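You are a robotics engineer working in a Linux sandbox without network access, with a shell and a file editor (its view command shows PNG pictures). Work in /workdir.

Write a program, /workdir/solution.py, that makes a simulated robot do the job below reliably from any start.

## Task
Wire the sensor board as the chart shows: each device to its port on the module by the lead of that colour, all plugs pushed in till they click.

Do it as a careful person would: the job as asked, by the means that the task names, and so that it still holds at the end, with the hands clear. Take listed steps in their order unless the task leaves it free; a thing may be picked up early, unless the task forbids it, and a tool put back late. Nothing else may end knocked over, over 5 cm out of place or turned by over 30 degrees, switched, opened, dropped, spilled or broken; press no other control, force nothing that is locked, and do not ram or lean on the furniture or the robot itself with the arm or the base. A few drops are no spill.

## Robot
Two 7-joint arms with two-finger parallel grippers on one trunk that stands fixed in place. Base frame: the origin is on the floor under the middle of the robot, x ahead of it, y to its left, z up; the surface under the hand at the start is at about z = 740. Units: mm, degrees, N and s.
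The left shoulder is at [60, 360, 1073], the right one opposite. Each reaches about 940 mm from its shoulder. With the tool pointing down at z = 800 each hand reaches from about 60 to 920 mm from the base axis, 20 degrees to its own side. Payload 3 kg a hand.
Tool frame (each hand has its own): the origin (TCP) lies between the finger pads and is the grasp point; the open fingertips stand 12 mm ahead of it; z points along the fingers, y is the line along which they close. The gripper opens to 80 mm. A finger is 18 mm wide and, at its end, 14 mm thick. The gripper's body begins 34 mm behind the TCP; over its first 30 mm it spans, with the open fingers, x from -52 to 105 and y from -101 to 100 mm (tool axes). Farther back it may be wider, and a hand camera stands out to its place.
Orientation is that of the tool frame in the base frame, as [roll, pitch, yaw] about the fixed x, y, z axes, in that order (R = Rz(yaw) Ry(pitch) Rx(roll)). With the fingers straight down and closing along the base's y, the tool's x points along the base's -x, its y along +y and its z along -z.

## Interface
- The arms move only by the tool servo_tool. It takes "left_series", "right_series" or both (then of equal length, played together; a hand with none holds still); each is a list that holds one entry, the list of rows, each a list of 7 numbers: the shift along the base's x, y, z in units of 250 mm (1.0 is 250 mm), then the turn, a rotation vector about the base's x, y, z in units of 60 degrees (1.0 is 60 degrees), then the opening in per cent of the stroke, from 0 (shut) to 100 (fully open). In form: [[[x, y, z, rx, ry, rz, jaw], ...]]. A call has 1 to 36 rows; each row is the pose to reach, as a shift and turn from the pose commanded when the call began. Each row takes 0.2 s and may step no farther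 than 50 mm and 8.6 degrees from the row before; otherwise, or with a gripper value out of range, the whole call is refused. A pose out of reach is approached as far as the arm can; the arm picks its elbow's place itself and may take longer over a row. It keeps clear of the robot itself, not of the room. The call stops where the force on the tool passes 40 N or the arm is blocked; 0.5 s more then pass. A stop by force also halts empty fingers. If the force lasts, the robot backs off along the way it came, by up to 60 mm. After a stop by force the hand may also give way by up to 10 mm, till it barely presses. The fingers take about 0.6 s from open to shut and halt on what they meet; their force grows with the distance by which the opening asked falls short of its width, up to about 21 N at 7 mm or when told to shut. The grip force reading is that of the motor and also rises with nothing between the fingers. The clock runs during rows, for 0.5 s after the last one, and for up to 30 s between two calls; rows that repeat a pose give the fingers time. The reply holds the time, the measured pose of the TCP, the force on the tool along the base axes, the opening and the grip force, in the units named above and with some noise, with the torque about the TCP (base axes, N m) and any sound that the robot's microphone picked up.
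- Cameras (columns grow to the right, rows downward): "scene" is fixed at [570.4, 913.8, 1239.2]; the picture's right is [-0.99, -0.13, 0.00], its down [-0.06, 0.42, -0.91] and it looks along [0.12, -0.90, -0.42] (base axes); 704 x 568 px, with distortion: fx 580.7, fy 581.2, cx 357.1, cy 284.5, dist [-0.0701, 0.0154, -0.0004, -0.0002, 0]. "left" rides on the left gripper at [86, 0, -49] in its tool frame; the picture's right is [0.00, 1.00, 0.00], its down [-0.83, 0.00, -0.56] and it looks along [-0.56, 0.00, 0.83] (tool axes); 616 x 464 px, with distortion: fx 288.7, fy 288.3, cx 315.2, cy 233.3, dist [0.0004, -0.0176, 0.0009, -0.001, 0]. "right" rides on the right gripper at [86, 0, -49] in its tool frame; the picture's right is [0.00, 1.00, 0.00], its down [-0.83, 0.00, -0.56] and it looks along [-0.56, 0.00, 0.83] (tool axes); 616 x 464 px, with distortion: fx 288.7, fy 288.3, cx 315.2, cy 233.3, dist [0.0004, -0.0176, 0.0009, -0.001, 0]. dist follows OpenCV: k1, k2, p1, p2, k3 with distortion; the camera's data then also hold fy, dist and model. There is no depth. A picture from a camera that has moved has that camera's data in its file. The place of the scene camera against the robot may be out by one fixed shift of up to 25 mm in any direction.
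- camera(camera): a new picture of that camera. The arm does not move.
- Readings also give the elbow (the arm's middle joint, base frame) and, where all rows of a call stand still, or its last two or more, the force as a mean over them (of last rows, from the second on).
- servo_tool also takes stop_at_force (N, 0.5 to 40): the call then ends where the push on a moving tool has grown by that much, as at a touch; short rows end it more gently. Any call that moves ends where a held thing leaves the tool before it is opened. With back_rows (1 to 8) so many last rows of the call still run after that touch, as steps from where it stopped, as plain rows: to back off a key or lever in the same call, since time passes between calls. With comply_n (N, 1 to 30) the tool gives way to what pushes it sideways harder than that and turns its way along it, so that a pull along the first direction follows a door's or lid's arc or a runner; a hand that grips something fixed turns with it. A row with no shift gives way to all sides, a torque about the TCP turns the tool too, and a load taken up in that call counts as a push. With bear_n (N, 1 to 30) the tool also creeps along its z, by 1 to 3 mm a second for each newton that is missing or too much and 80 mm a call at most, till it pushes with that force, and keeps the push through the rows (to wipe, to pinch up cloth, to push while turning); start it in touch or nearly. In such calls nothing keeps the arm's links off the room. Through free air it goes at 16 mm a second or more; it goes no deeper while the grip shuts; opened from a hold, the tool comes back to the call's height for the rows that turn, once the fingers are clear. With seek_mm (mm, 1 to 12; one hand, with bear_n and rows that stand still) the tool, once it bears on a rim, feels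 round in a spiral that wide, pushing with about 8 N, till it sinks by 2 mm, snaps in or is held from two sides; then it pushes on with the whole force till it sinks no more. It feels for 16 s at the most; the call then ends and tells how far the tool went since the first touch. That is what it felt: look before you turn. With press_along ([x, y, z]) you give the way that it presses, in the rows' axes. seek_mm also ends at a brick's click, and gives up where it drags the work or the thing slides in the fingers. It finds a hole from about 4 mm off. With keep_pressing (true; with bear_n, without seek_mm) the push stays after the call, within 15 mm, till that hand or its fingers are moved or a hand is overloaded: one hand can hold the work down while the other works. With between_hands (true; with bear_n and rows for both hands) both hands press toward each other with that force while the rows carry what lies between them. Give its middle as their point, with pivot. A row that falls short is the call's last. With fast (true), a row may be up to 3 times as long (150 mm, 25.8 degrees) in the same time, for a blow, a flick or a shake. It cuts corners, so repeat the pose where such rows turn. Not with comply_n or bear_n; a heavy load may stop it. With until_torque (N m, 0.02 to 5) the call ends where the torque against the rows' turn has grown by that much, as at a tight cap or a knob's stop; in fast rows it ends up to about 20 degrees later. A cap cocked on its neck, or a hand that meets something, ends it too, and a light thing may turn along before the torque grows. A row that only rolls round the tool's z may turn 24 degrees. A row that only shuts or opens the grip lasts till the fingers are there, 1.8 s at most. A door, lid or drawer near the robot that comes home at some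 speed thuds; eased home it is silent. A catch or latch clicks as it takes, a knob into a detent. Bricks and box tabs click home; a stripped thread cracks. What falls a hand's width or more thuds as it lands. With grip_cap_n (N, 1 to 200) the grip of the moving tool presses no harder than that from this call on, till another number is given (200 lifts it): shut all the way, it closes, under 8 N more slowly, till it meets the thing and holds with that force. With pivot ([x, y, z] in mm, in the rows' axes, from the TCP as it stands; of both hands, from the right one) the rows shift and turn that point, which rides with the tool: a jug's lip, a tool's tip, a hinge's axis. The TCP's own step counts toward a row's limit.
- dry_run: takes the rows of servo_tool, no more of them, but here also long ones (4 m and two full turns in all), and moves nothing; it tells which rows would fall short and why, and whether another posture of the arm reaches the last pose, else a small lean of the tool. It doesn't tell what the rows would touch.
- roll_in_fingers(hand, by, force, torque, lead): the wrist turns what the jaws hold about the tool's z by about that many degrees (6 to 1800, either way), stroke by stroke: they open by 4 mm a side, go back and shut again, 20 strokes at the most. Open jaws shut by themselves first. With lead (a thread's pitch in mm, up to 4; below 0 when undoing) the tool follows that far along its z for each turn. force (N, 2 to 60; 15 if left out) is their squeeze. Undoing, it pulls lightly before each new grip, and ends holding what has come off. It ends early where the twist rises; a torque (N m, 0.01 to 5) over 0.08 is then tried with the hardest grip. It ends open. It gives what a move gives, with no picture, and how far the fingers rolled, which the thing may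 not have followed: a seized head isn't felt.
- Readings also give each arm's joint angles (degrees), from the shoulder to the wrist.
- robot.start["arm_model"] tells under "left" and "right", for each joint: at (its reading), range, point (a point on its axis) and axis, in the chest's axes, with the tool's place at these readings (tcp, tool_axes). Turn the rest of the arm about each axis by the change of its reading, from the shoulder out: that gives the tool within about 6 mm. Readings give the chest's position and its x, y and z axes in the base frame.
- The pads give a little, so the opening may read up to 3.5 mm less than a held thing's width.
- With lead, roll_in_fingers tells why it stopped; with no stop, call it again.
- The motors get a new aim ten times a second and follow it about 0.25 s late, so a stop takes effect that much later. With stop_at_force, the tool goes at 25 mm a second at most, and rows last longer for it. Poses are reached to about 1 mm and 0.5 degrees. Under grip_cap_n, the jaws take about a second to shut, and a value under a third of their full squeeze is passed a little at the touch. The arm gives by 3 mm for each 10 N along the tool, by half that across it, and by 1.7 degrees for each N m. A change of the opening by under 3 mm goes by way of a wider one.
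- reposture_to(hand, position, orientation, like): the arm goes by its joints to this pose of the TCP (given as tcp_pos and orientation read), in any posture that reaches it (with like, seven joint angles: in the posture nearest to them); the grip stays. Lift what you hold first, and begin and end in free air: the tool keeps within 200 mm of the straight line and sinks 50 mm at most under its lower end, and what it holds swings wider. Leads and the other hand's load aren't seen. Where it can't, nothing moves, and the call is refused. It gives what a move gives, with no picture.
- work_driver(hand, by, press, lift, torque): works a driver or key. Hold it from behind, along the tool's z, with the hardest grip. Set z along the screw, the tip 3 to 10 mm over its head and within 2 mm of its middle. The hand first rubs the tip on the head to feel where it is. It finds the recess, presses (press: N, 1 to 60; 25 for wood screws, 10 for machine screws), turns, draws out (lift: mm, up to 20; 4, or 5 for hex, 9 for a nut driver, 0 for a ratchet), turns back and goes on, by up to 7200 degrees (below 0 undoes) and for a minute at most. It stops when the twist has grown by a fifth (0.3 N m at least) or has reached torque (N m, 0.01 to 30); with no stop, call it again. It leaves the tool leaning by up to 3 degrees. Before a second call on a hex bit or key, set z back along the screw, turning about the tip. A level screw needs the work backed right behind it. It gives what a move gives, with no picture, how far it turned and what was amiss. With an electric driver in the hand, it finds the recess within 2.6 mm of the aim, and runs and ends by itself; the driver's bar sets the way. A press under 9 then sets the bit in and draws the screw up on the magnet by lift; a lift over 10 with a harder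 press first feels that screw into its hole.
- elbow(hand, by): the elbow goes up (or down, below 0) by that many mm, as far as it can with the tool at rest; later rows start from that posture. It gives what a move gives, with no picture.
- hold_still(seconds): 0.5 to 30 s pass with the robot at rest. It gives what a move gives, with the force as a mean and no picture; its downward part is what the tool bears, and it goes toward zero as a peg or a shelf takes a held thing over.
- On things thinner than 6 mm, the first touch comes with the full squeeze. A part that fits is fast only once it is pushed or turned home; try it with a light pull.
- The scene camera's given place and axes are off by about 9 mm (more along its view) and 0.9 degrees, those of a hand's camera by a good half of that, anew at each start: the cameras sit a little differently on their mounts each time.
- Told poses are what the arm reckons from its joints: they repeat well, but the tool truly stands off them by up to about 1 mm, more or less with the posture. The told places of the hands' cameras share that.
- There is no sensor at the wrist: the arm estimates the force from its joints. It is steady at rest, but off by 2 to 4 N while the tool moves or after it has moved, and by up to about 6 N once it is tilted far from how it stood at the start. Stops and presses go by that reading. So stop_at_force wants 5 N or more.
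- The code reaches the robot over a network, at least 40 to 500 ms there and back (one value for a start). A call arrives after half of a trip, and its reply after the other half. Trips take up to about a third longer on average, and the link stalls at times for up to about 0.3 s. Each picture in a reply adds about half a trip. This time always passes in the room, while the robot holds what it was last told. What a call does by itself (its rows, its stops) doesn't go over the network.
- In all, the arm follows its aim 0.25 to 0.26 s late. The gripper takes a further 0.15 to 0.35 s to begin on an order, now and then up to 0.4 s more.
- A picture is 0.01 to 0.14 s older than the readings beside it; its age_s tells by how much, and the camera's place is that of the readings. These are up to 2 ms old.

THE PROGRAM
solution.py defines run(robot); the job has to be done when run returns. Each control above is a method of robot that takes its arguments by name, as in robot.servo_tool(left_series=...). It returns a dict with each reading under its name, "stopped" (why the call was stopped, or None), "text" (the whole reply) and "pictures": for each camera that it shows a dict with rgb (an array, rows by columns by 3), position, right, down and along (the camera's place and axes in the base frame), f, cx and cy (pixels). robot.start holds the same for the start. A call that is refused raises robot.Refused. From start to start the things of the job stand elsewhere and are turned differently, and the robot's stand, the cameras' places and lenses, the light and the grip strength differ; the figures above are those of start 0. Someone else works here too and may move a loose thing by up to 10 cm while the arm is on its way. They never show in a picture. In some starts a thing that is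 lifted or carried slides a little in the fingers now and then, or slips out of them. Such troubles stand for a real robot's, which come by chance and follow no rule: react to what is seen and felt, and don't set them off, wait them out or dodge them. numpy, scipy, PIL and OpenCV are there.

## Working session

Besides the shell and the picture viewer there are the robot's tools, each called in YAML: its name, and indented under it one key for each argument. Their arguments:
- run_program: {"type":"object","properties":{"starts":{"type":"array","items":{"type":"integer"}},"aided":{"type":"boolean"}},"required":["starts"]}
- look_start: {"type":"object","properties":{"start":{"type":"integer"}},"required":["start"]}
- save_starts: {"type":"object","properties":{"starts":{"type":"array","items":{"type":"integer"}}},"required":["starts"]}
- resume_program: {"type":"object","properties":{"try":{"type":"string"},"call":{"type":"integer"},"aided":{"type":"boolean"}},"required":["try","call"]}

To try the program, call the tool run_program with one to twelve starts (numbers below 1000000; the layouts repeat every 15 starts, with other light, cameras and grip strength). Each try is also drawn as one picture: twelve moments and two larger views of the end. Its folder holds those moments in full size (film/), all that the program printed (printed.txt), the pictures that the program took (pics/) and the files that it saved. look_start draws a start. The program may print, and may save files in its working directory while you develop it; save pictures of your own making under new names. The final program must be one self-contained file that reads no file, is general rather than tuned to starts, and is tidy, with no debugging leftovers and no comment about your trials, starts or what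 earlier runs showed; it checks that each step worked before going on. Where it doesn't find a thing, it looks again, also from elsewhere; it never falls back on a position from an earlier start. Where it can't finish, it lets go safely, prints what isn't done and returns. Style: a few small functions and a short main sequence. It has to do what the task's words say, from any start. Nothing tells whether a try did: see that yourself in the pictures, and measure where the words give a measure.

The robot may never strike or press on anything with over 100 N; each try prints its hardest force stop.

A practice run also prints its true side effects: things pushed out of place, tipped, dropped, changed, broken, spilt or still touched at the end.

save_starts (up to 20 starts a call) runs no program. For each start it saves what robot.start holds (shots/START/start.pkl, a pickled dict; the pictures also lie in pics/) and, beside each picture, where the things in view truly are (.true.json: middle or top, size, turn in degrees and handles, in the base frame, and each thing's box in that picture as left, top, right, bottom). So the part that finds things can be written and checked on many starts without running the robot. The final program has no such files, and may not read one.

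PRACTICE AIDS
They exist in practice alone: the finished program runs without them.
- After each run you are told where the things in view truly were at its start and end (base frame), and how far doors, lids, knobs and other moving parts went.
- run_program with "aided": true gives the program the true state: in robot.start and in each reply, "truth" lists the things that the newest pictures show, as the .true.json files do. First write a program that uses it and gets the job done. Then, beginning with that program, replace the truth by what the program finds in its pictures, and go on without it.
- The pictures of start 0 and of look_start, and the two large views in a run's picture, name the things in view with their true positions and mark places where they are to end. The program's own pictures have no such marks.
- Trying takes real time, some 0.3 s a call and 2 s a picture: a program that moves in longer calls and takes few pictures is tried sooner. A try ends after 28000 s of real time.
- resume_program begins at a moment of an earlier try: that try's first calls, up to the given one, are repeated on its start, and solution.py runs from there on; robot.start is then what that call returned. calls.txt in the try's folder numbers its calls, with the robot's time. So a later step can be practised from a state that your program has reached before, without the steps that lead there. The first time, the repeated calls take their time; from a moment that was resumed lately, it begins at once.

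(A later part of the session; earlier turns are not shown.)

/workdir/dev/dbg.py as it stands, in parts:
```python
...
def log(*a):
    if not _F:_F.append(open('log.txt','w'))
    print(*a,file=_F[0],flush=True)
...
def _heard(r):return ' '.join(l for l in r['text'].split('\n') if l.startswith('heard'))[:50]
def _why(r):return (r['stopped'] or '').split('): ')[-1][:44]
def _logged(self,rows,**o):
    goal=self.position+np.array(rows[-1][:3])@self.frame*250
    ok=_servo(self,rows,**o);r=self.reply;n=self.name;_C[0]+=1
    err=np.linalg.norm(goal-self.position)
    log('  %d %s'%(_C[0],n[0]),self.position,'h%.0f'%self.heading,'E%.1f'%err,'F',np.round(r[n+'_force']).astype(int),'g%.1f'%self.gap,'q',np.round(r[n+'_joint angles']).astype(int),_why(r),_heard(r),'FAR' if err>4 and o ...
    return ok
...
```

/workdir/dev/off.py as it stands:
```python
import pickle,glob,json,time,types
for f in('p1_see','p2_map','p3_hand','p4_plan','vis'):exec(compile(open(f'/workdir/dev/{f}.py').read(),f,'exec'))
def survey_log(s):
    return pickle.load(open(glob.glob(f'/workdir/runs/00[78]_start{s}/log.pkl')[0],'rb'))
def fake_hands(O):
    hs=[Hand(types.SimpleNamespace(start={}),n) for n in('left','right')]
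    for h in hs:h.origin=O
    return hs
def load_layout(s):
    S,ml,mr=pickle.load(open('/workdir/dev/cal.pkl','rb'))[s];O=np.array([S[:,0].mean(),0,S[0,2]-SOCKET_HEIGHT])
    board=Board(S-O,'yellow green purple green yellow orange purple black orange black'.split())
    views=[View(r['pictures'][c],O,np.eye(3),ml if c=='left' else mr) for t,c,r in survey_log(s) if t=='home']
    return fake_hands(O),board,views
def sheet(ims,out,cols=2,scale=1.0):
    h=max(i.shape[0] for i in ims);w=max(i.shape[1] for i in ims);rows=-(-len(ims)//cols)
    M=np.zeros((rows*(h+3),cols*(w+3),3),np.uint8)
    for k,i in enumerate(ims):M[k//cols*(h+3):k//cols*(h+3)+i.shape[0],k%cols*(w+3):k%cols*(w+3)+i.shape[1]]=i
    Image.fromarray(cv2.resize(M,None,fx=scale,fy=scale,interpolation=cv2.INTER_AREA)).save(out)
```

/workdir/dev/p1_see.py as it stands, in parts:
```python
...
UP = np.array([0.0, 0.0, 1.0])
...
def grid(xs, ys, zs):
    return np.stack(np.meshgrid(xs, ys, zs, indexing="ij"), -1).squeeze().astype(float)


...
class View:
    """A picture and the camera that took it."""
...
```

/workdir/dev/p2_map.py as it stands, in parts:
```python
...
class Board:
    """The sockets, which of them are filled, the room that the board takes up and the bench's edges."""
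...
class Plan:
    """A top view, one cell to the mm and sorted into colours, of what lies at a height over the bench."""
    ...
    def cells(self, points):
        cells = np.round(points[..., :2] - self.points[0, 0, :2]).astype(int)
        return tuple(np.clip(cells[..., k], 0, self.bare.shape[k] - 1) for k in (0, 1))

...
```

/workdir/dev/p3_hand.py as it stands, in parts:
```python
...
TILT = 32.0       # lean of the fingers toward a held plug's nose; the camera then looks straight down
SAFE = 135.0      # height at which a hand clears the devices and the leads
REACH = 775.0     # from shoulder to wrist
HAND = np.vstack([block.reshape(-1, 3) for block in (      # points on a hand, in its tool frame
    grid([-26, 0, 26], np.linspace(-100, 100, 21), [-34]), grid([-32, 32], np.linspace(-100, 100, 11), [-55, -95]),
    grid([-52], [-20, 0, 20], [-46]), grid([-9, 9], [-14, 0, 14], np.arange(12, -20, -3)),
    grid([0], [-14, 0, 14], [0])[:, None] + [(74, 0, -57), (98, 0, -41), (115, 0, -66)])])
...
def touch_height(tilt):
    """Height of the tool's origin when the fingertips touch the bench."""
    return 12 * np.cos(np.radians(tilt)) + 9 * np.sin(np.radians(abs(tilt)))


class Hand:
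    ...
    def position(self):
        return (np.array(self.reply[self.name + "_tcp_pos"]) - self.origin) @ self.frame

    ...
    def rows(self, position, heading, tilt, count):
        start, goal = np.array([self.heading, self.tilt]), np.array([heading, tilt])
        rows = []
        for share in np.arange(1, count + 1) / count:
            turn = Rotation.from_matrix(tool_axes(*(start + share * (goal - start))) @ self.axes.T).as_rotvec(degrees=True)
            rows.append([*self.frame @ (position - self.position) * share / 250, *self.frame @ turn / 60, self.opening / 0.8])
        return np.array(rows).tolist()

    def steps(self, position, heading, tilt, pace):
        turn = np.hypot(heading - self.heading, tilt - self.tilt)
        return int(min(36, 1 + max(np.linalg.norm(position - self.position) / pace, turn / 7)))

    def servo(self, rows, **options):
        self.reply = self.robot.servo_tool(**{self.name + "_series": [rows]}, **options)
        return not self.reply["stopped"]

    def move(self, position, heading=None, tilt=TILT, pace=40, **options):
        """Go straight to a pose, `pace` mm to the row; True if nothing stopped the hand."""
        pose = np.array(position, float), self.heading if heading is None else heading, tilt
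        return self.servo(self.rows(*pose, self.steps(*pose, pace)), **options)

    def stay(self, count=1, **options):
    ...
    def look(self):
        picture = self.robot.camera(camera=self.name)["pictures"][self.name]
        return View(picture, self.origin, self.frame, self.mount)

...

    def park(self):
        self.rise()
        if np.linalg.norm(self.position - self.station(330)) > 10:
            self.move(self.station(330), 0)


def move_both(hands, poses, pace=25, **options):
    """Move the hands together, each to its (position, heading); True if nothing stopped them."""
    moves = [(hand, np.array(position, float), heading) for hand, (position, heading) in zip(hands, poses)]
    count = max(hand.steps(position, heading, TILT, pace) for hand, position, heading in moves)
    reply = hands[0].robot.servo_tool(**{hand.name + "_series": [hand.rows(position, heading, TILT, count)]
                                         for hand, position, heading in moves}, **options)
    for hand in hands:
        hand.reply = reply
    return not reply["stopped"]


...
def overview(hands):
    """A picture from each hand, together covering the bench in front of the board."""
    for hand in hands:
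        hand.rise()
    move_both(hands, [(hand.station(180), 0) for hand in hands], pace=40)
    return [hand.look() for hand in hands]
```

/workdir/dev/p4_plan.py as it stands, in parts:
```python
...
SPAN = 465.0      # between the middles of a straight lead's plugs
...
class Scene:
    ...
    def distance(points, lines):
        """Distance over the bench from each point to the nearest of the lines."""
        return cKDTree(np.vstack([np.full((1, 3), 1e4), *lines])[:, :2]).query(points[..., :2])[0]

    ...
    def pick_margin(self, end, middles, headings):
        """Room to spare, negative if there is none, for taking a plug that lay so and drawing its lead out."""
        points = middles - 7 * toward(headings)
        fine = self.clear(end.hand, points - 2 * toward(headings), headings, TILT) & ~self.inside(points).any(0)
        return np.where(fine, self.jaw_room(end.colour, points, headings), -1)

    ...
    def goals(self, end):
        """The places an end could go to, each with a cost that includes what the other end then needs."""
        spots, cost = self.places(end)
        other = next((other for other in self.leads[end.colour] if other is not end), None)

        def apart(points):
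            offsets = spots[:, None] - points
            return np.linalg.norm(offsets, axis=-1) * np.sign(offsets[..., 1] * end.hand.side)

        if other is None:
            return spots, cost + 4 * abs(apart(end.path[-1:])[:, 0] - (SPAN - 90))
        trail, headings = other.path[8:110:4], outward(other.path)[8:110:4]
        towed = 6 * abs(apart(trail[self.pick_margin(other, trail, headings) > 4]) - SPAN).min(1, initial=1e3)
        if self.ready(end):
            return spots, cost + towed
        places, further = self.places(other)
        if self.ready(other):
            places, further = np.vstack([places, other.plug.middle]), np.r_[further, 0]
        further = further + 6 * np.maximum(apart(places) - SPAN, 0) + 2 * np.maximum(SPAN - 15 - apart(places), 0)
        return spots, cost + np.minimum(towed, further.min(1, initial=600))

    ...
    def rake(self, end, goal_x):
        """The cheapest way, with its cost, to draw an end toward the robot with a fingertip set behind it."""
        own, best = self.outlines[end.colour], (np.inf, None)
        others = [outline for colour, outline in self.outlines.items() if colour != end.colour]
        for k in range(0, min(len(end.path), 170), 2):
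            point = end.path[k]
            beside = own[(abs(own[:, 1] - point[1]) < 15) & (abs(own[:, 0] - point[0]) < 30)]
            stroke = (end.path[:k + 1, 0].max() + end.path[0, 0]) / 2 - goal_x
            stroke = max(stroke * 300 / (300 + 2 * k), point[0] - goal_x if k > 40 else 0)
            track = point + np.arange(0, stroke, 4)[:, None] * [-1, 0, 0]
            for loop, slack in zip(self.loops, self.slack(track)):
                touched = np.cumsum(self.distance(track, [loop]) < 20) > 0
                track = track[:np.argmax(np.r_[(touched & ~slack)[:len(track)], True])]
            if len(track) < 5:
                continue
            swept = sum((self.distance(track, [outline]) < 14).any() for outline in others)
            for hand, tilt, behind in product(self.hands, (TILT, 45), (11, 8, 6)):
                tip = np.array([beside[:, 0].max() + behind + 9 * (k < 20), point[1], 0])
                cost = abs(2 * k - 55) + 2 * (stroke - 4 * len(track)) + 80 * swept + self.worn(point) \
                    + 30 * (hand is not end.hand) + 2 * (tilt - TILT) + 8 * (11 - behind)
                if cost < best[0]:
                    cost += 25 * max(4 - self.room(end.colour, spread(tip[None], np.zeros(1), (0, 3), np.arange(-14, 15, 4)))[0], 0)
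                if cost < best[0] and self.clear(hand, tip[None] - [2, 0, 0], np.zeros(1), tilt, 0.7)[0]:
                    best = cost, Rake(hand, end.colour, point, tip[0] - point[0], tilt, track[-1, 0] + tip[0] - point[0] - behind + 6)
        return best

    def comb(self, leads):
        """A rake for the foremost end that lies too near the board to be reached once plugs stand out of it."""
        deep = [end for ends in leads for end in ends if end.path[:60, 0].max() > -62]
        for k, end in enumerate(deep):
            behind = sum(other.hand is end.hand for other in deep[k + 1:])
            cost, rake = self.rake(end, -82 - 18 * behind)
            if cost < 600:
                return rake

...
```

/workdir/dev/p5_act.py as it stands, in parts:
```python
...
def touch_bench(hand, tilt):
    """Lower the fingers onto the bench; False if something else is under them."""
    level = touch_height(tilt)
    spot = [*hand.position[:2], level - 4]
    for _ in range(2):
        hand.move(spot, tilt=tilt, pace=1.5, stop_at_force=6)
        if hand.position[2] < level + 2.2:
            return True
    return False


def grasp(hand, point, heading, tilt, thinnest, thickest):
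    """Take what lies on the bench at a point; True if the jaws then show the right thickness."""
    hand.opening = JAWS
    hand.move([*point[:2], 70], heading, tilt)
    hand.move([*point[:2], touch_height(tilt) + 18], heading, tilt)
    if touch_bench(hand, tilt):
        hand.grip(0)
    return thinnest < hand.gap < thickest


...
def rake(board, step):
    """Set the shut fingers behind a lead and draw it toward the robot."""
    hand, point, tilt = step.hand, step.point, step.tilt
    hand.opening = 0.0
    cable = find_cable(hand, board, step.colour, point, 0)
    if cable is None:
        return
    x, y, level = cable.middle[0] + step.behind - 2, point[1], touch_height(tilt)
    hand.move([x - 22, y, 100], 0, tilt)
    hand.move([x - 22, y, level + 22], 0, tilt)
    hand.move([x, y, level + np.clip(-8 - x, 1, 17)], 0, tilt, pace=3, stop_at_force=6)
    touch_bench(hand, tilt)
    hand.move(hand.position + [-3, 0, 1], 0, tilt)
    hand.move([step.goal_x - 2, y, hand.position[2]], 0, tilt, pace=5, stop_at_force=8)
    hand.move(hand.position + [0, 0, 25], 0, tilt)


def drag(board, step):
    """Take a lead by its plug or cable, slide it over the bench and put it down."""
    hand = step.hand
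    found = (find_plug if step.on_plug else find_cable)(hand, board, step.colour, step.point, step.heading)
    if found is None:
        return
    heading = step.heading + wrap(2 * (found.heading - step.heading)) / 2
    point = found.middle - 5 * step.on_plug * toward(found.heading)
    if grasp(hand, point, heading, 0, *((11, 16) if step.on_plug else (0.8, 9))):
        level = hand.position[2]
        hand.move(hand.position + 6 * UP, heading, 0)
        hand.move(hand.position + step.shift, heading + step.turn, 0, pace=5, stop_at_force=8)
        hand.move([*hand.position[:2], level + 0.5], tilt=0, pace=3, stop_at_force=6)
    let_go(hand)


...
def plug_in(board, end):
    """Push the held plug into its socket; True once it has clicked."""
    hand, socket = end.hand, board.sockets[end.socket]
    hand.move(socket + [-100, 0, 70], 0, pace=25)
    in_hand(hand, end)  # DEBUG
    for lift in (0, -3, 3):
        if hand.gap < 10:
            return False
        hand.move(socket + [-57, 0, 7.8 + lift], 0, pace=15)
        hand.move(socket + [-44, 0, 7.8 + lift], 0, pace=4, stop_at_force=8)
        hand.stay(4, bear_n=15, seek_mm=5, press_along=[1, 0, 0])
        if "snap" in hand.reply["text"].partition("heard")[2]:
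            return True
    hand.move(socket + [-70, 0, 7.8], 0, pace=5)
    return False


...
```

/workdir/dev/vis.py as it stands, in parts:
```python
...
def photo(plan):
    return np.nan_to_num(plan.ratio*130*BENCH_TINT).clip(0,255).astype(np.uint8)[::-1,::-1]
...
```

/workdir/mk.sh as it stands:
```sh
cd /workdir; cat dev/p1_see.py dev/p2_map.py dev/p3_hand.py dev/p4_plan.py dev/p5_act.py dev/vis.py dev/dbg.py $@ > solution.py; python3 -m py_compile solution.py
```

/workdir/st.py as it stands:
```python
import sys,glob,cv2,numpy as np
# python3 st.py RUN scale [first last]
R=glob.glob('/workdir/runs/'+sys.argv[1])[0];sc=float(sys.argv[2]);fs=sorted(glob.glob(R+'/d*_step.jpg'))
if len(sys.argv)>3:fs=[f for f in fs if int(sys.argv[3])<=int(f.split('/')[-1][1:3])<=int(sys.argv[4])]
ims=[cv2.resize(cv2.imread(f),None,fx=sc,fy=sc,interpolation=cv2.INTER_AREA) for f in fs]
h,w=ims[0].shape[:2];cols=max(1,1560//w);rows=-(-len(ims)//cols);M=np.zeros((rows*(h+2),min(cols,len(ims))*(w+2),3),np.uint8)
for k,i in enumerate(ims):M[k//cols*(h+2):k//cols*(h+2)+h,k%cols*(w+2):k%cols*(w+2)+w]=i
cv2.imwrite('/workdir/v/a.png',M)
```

View /workdir/v/a.png

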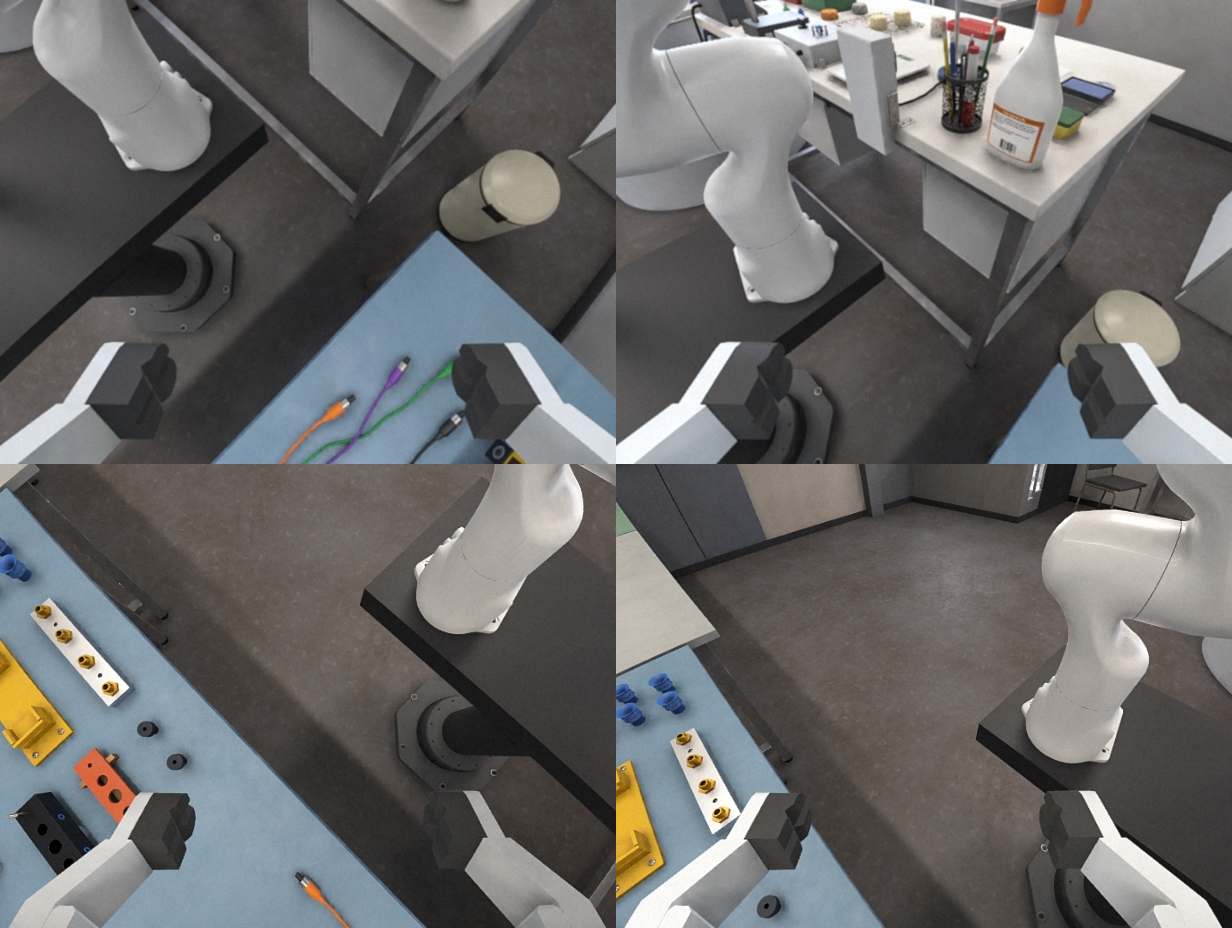

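```bash
cd /workdir; python3 - <<'EOF'
p='dev/p3_hand.py';s=open(p).read()
s=s.replace('''REACH = 775.0     # from shoulder to wrist
''','''REACH = 775.0     # from shoulder to wrist
POSTURE = {"left": [-98, 22, 105, 148, -80, 21, -106],     # elbows a little out: the wrists then stay
           "right": [-55, 22, 83, 138, -78, 33, -95]}      # clear of their limits and the arms of the room
''')
s=s.replace('''        """Go straight to a pose, `pace` mm to the row; True if nothing stopped the hand."""
        pose = np.array(position, float), self.heading if heading is None else heading, tilt
        return self.servo(self.rows(*pose, self.steps(*pose, pace)), **options)
''','''        """Go straight to a pose, `pace` mm to the row; True if the hand got there."""
        pose = np.array(position, float), self.heading if heading is None else heading, tilt
        self.servo(self.rows(*pose, self.steps(*pose, pace)), **options)
        return np.linalg.norm(self.position - position) < 4
''')
s=s.replace('''    def park(self):''','''    def tidy_posture(self):
        """Bring the arm back to its usual posture, with the hand where it is."""
        if abs(np.array(self.reply[self.name + "_joint angles"]) - POSTURE[self.name]).max() > 12:
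            self.reply = self.robot.reposture_to(hand=self.name, position=self.reply[self.name + "_tcp_pos"],
                                                 orientation=self.reply[self.name + "_orientation"], like=POSTURE[self.name])
            log('  repost', self.name, np.round(self.reply[self.name + "_joint angles"]), self.reply['t']); _C[0] += 1  # DEBUG

    def park(self):''')
s=s.replace('''    return [hand.look() for hand in hands]
''','''    for hand in hands:
        hand.tidy_posture()
    return [hand.look() for hand in hands]
''')
open(p,'w').write(s)

p='dev/p4_plan.py';s=open(p).read()
s=s.replace('''            stroke = (end.path[:k + 1, 0].max() + end.path[0, 0]) / 2 - goal_x
            stroke = max(stroke * 300 / (300 + 2 * k), point[0] - goal_x if k > 40 else 0)
            track = point + np.arange(0, stroke, 4)[:, None] * [-1, 0, 0]
            for loop, slack in zip(self.loops, self.slack(track)):
                touched = np.cumsum(self.distance(track, [loop]) < 20) > 0
                track = track[:np.argmax(np.r_[(touched & ~slack)[:len(track)], True])]
''','''            stroke = min(point[0] - goal_x, (needed + 15) * 300 / (300 + 2 * min(k, 50)))
            track = point + np.arange(0, stroke, 4)[:, None] * [-1, 0, 0]
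            strained = [(np.cumsum(self.distance(track, [loop]) < 20) > 0) & ~slack
                        for loop, slack in zip(self.loops, self.slack(track))]
            track = track[np.cumsum(np.any(strained + [np.zeros(len(track))], 0)) == 0]
''')
s=s.replace("own, best = self.outlines[end.colour], (np.inf, None)","own, needed, best = self.outlines[end.colour], end.path[0, 0] - goal_x, (np.inf, None)")
s=s.replace("2 * (stroke - 4 * len(track))","2 * max(needed - 4 * len(track), 0)")
s=s.replace("if end.path[:60, 0].max() > -62]","if np.median(end.path[:70, 0]) > -60]").replace("-82 - 18 * behind","-80 - 15 * behind")
s=s.replace('''        towed = 6 * abs(apart(trail[self.pick_margin(other, trail, headings) > 4]) - SPAN).min(1, initial=1e3)
''','''        margin = ndimage.minimum_filter1d(self.pick_margin(other, trail, headings), 3)
        towed = (6 * abs(apart(trail) - SPAN - 4) + 4 * np.maximum(12 - margin, 0))[:, margin > 1].min(1, initial=6e3)
''')
open(p,'w').write(s)

p='dev/p5_act.py';s=open(p).read()
s=s.replace('''        if hand.position[2] < level + 2.2:
            return True
''','''        if hand.position[2] < level + 2.2:
            return hand.move(hand.position + 0.7 * UP, tilt=tilt)
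''')
s=s.replace('''    hand.move([*point[:2], 70], heading, tilt)
    hand.move([*point[:2], touch_height(tilt) + 18], heading, tilt)
    if touch_bench(hand, tilt):
''','''    if all(hand.move([*point[:2], z], heading, tilt) for z in (70, touch_height(tilt) + 18)) and touch_bench(hand, tilt):
''')
s=s.replace('''    hand.move([x - 22, y, 100], 0, tilt)
    hand.move([x - 22, y, level + 22], 0, tilt)
    hand.move([x, y, level + np.clip(-8 - x, 1, 17)], 0, tilt, pace=3, stop_at_force=6)
    touch_bench(hand, tilt)
    hand.move(hand.position + [-3, 0, 1], 0, tilt)
    hand.move([step.goal_x - 2, y, hand.position[2]], 0, tilt, pace=5, stop_at_force=8)
    hand.move(hand.position + [0, 0, 25], 0, tilt)
''','''    if all(hand.move([x - 22, y, z], 0, tilt) for z in (100, level + 22)):
        hand.move([x, y, level + np.clip(-8 - x, 1, 17)], 0, tilt, pace=3, stop_at_force=6)
        touch_bench(hand, tilt)
        hand.move([step.goal_x - 2, y, hand.position[2] + 0.5], 0, TILT, pace=5, stop_at_force=8)
''')
s=s.replace("level + 0.5], tilt=0","level], tilt=0").replace("[-57, 0, 7.8 + lift]","[-57, 0, 8.4 + lift]").replace("[-44, 0, 7.8 + lift]","[-44, 0, 8.4 + lift]")
open(p,'w').write(s)
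p='dev/dbg.py';s=open(p).read()
s=s.replace("_why(r),_heard(r),'FAR' if err>4 and ok else '')","_why(r),_heard(r),'FAR' if err>4 and ok else '','ELBOW%d'%r['left_elbow'][1] if r['left_elbow'][1]>570 else '')")
open(p,'w').write(s)
EOF
sh mk.sh
```

```text
(no output)
```

run_program:
  starts: [0]

```text
start 0: the program ran to its end; ended at 1631 s after 837 calls; force stops 4, the hardest at 44 N; side effects: none; picture: runs/014_start0/film.png
truly, at the start (base frame, mm): yellow lead middle [762.0, 215.0, 743.0]; yellow plug middle [797.0, 444.0, 747.0], turned 158.0 degrees; yellow plug middle [708.0, -11.0, 747.0], turned 155.0 degrees; green lead middle [557.0, 108.0, 743.0]; green plug middle [560.0, 340.0, 747.0], turned 166.0 degrees; green plug middle [553.0, -124.0, 747.0], turned 165.0 degrees; purple lead middle [758.0, 74.0, 744.0]; purple plug middle [727.0, 304.0, 747.0], turned 13.0 degrees; purple plug middle [756.0, -158.0, 747.0], turned 179.0 degrees; orange lead middle [601.0, 20.0, 743.0]; orange plug middle [601.0, 252.0, 747.0], turned 155.0 degrees; orange plug middle [599.0, -213.0, 747.0], turned 167.0 degrees; black lead middle [647.0, 84.0, 743.0]; black plug middle [660.0, 316.0, 747.0], turned 164.0 degrees; black plug middle [633.0, -148.0, 747.0], turned 162.0 degrees
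truly, at the end (base frame, mm): yellow lead middle [580.0, 235.0, 745.0]; yellow plug middle [609.0, 458.0, 748.0], turned 23.0 degrees; yellow plug middle [645.0, 22.0, 748.0], turned 64.0 degrees; green lead middle [597.0, 24.0, 751.0]; green plug middle [478.0, -32.0, 645.0], turned -15.0 degrees; green plug middle [746.0, 149.0, 789.0], turned 163.0 degrees; purple lead middle [563.0, 67.0, 745.0]; purple plug middle [548.0, 299.0, 748.0], turned -170.0 degrees; purple plug middle [577.0, -165.0, 748.0], turned 6.0 degrees; orange lead middle [574.0, -82.0, 748.0]; orange plug middle [649.0, -8.0, 748.0], turned -117.0 degrees; orange plug middle [696.0, -54.0, 748.0], turned -47.0 degrees; black lead middle [632.0, -116.0, 768.0]; black plug middle [747.0, -60.0, 790.0], turned 82.0 degrees; black plug middle [747.0, -220.0, 790.0], turned -105.0 degrees
not done: [0, 2, 4, 6]
```

```bash
cd /workdir; cat > lg.sh <<'EOF'
grep -hE "STEP|FAR|passed|blocked|ELBOW|left the|thud|NOTE" /workdir/runs/$1/log.txt | sed -E 's/  +/ /g; s/filled .*//' | cut -c1-${2:-150}
EOF
sh lg.sh 014_start0; grep -c repost runs/014_start0/log.txt; python3 st.py 014_start0 0.53
```

```text
STEP 1 call 37 t68 rake l purple (-28,265) +14 t45 to -82 
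STEP 2 call 50 t93 rake r purple (-24,53) +15 t45 to -81 
STEP 3 call 63 t119 rake r purple (-35,-75) +17 t32 to -67 
STEP 4 call 76 t143 rake r purple (-27,-93) +18 t45 to -66 
STEP 5 call 89 t167 rake l yellow (-18,266) +16 t45 to -66 
STEP 6 call 102 t192 rake l yellow (-30,339) +18 t45 to -64 
STEP 7 call 116 t220 rake l yellow (-30,411) +28 t45 to -54 
 120 l [-24. 411.6 100.7] h0 E1.0 F [-2 0 2] g0.0 q [ -59 59 54 106 -128 21 -96] ELBOW580
 121 l [-24.6 411.1 36.7] h0 E0.5 F [1 1 2] g0.0 q [ -58 68 52 102 -138 23 -93] ELBOW588
 122 l [ -2.9 411.3 15.4] h-0 E0.5 F [0 0 2] g0.0 q [ -54 72 50 95 -137 21 -95] ELBOW579
 123 l [ -3. 411.8 15. ] h-0 E4.2 F [0 0 2] g0.0 q [ -54 72 50 95 -138 21 -95] the force on the tool changed by as much as ELBOW579
 124 l [ -3. 411.8 15. ] h-0 E0.7 F [0 0 2] g0.0 q [ -54 72 50 95 -138 21 -95] ELBOW579
 125 l [-56.9 411.3 16.2] h0 E0.8 F [0 0 0] g0.0 q [ -53 61 44 106 -112 20 -108] ELBOW570
STEP 8 call 129 t244 wire green 2 
STEP 9 call 170 t332 drag l orange plug (-163,247) h89 by (-5,87) 0 
 183 l [-164.5 333.7 129. ] h89 E6.1 F [ 18 -6 -11] g21.8 q [-62 40 65 126 -51 47 -55] FAR 
 184 both [-219.9 261.5 237.3] h0 E5.6 g25.8 F[ 0 -1 1] [-214.7 -99.4 234.4] h-0 E0.9 g27.9 F[ 3 -2 0] heard: pop FAR
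STEP 10 call 186 t370 wire orange 2 
 187 l [-215.2 410.2 234.9] h0 E0.3 F [1 0 1] g25.8 q [-110 41 95 148 -88 27 -126] ELBOW579
 188 r [-215. -249.9 236. ] h1 E1.1 F [ 2 -2 -1] g27.9 q [ -92 25 100 146 -82 25 -105] ELBOW578
 189 r [-167.8 -85.1 135.4] h-89 E1.3 F [ 2 -2 1] g27.9 q [ -6 47 50 96 -58 86 -26] ELBOW578
 191 r [-165.4 -118.2 69.7] h-89 E0.5 F [ 3 -1 0] g22.1 q [ -8 51 47 100 -63 80 -23] ELBOW578
 192 r [-165.3 -118.1 32.8] h-89 E0.5 F [ 2 -2 0] g22.1 q [ -6 55 44 98 -65 78 -22] ELBOW578
 193 r [-164.7 -118.6 15. ] h-89 E4.2 F [ 3 -2 -2] g22.1 q [ -5 57 43 97 -66 76 -21] the force on the tool changed by as much as ELBOW578
 194 r [-164.6 -118.6 15. ] h-89 E0.7 F [ 3 -2 -2] g22.1 q [ -5 57 43 97 -66 76 -21] ELBOW578
 195 r [-164.7 -118.5 16.2] h-89 E1.2 F [ 2 -2 -2] g13.9 q [ -5 57 43 97 -66 76 -21] ELBOW578
STEP 11 call 226 t459 drag r black cable (-125,-63) h-93 by (-23,-10) 4 
STEP 12 call 242 t492 drag r black cable (-143,-75) h-90 by (-23,0) -2 
 255 r [-162.1 -77.8 132.1] h-96 E5.6 F [15 -3 -7] g22.8 q [-29 50 63 110 -55 57 -24] FAR 
 256 both [-214.6 367.3 234.4] h0 E107.3 g27.9 F[-1 1 2] [-167.3 -85. 154.8] h-67 E94.5 g15.3 F[16 1 -8] the force on the tool passed its limit at 44 
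STEP 13 call 260 t526 rake l black (-108,246) +11 t32 to -186 
 261 r [-173.1 -107.5 168.4] h-56 E162.8 F [ 3 -3 1] g16.7 q [-20 29 51 117 -48 51 -64] the force on the tool passed its limit at 41 heard: pop, pop 
STEP 14 call 274 t558 wire black 2 
STEP 15 call 313 t641 rake l purple (-119,262) +14 t32 to -177 
STEP 16 call 328 t672 rake l yellow (-57,412) +13 t32 to -69 
 333 l [-68.7 412.7 36.9] h0 E0.1 F [-1 0 2] g0.0 q [ -57 59 48 110 -112 22 -110] ELBOW577
 334 l [-46.9 412.8 31.4] h0 E0.6 F [0 0 2] g0.0 q [ -55 61 47 106 -108 22 -113] ELBOW573
 335 l [-46.8 413.2 15.2] h0 E4.3 F [-2 0 1] g0.0 q [ -54 64 46 105 -111 22 -112] the force on the tool changed by as much as ELBOW575
 336 l [-46.7 413.1 15.2] h0 E0.7 F [-1 0 1] g0.0 q [ -54 64 46 105 -111 22 -112] ELBOW575
 337 l [-71.7 413. 16.1] h0 E0.6 F [1 0 0] g0.0 q [ -56 61 46 109 -116 22 -107] ELBOW579
STEP 17 call 341 t696 drag l yellow plug (-70,461) h79 by (-58,-26) 11 
 345 l [-75.8 431.7 110.4] h78 E46.7 F [0 3 2] g22.1 q [-48 45 51 108 -68 58 -62] the force on the tool passed its limit at 40 
STEP 18 call 350 t715 drag l yellow plug (-69,462) h78 by (-59,-27) 11 
 354 l [-74.3 432.8 109.2] h78 E45.1 F [-2 -1 0] g22.1 q [-50 47 53 107 -69 58 -63] the force on the tool passed its limit at 40 
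STEP 19 call 359 t734 rake l yellow (-80,411) +13 t32 to -183 
 361 l [-124.9 412.2 134.7] h-0 E0.5 F [0 0 1] g0.0 q [ -73 44 61 127 -102 22 -114] ELBOW575
 363 l [-90. 412.2 100.7] h0 E0.8 F [ 0 -1 2] g0.0 q [ -66 51 56 119 -105 24 -114] ELBOW582
 364 l [-90.7 411.1 36.1] h0 E1.4 F [0 1 2] g0.0 q [ -62 60 52 115 -117 25 -107] ELBOW595
 365 l [-68. 412.6 32.2] h-0 E0.7 F [-1 -1 2] g0.0 q [ -60 62 50 110 -113 24 -111] ELBOW589
 366 l [-67.8 412.1 15.1] h-0 E4.2 F [-7 2 8] g0.0 q [ -58 64 49 109 -116 24 -110] the force on the tool changed by as much as ELBOW588
 367 l [-67.8 412. 15.1] h-0 E0.7 F [0 0 2] g0.0 q [ -58 64 49 109 -116 24 -110] ELBOW588
 368 l [-186.1 412.3 16.7] h-0 E1.3 F [0 0 0] g0.0 q [ -72 56 52 129 -133 26 -94] ELBOW615
STEP 20 call 372 t762 rake r yellow (-97,39) +28 t32 to -169 
STEP 21 call 385 t791 rake r yellow (-139,15) +40 t32 to -155 
STEP 22 call 399 t815 drag r purple cable (-150,-19) h-76 by (-64,-19) -28 
STEP 23 call 411 t837 rake r purple (-125,-78) +15 t32 to -182 
STEP 24 call 424 t862 wire yellow 2 
STEP 25 call 446 t904 rake r purple (-177,-12) +11 t32 to -187 
STEP 26 call 459 t926 rake r purple (-177,-142) +27 t32 to -170 
STEP 27 call 472 t948 drag r purple cable (-188,-1) h-94 by (-30,-17) 4 
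STEP 28 call 484 t972 drag r purple cable (-190,-24) h-87 by (-38,-20) 7 
STEP 29 call 497 t998 drag r purple cable (-186,18) h-102 by (-32,-28) 12 
STEP 30 call 509 t1023 wire yellow 2 
STEP 31 call 531 t1065 wire yellow 2 
 532 l [-215.3 410.5 234.8] h-0 E0.6 F [0 0 2] g26.2 q [-110 41 95 148 -87 28 -128] ELBOW578
 533 r [-215.7 -249.5 235.3] h-0 E0.9 F [ 4 -2 -2] g25.8 q [ -89 35 98 146 -88 34 -103] ELBOW578
STEP 32 call 554 t1107 wire yellow 2 
STEP 33 call 576 t1146 wire yellow 2 
STEP 34 call 598 t1184 wire yellow 2 
STEP 35 call 620 t1224 wire yellow 2 
 621 l [-215.3 408.1 234.8] h0 E1.9 F [0 0 3] g25.8 q [-110 41 95 148 -87 28 -127] ELBOW579
 622 r [-215.4 -250.1 235.2] h0 E0.5 F [ 2 -1 0] g25.8 q [ -90 32 98 146 -87 32 -104] ELBOW579
STEP 36 call 643 t1268 wire yellow 2 
STEP 37 call 665 t1308 wire yellow 2 
STEP 38 call 687 t1348 wire yellow 2 
 688 l [-214.9 410.1 235. ] h-0 E0.2 F [-1 0 2] g26.2 q [-110 40 95 148 -86 27 -127] ELBOW572
 689 r [-215.4 -250.6 235.7] h0 E1.1 F [ 4 0 -1] g25.8 q [ -92 27 100 146 -85 27 -104] ELBOW572
STEP 39 call 709 t1391 wire yellow 2 
 710 l [-215.3 408.7 235.1] h0 E1.4 F [-3 0 2] g25.8 q [-110 42 96 148 -87 29 -127] ELBOW580
 711 r [-215.6 -249.7 235.5] h-0 E0.9 F [2 0 0] g26.5 q [ -92 26 100 146 -84 26 -104] ELBOW581
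STEP 40 call 732 t1432 drag r purple cable (-182,34) h-99 by (-36,-17) 9 
STEP 41 call 748 t1463 wire yellow 2 
STEP 42 call 770 t1502 drag r purple cable (-210,-40) h-81 by (-15,-2) -7 
STEP 43 call 783 t1528 wire yellow 2 
STEP 44 call 805 t1567 wire yellow 2 
 806 l [-215.7 410.2 234.7] h-0 E0.7 F [ 0 -1 1] g26.2 q [-110 41 95 148 -86 27 -127] ELBOW576
 807 r [-215.3 -249.3 235.7] h-0 E1.1 F [ 2 0 -1] g25.5 q [ -92 24 100 146 -83 25 -104] ELBOW576
STEP 45 call 828 t1610 drag r purple cable (-206,-22) h-91 by (-12,-2) 1 
18
```

View /workdir/v/a.png

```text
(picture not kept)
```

```bash
cd /workdir; cat >> dev/off.py <<'EOF'
def _unpack(d):
    v=View.__new__(View);v.__dict__.update(d);v.rgb=cv2.imdecode(d['rgb'],1).astype(np.float32);return v
def load_step(run,n):
    b,hs,vs=pickle.load(open(glob.glob(f'/workdir/runs/{run}/s{n:02d}.pkl')[0],'rb'))
    board=Board.__new__(Board);board.__dict__.update(b);hands=fake_hands(hs[0][0])
    for h,(o,f,m) in zip(hands,hs):h.origin,h.frame,h.mount=o,f,m
    return hands,board,[_unpack(v) for v in vs]
EOF
cat > dev/t16.py <<'EOF'
exec(open('dev/off.py').read())
ims=[]
for n in (9,10,11,14,15,24,45):
    hands,board,views=load_step('014*',n);o=[]
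    pl=Plan(views,board.solids,(-60,-260),(2,420),56.0);ims.append(cv2.resize(photo(pl),None,fx=2,fy=2))
    for k,(s,c) in enumerate(zip(board.sockets,board.colours)):
        P=grid(np.arange(-50,0),s[1]+np.arange(-4,5),[0]);own=pl.masks[c][pl.cells(P)].mean(1)
        fit=np.convolve(own,np.r_[-np.ones(6),np.ones(18)],'valid');o.append('%s%.1f/%d'%('*'*(k in board.filled),fit.max()/18,fit.argmax()-50+18))
    print(n,*o)
sheet(ims[::2],'v/a.png',1)
EOF
python3 dev/t16.py
```

```text
9 0.0/-32 *1.0/-9 0.0/-32 *1.0/-9 0.0/-32 0.0/-32 0.0/-32 0.0/-32 0.0/-32 0.1/-8
10 0.0/-32 *0.0/-32 0.0/-32 *0.9/-10 0.0/-32 0.0/-32 0.0/-32 0.0/-32 0.0/-32 0.1/-9
11 0.0/-32 *0.0/-32 0.0/-32 *1.0/-11 0.0/-32 *1.0/-10 0.0/-32 0.0/-32 *1.0/-10 0.1/-9
14 0.0/-32 *0.0/-32 0.0/-32 *1.0/-11 0.0/-32 *0.0/-32 0.0/-32 0.0/-32 *0.7/-22 0.1/-9
15 0.0/-32 *0.0/-32 0.0/-32 *1.0/-11 0.0/-32 *0.0/-32 0.0/-32 *1.0/-10 *0.0/-32 *0.7/-11
24 0.0/-32 *0.0/-32 0.0/-32 *1.0/-11 0.0/-32 *0.0/-32 0.0/-32 *1.0/-11 *0.0/-32 *0.7/-11
45 0.0/-32 *0.0/-32 0.0/-32 *1.0/-12 0.0/-32 *0.0/-32 0.0/-32 *1.0/-12 *0.0/-32 *0.7/-12
```

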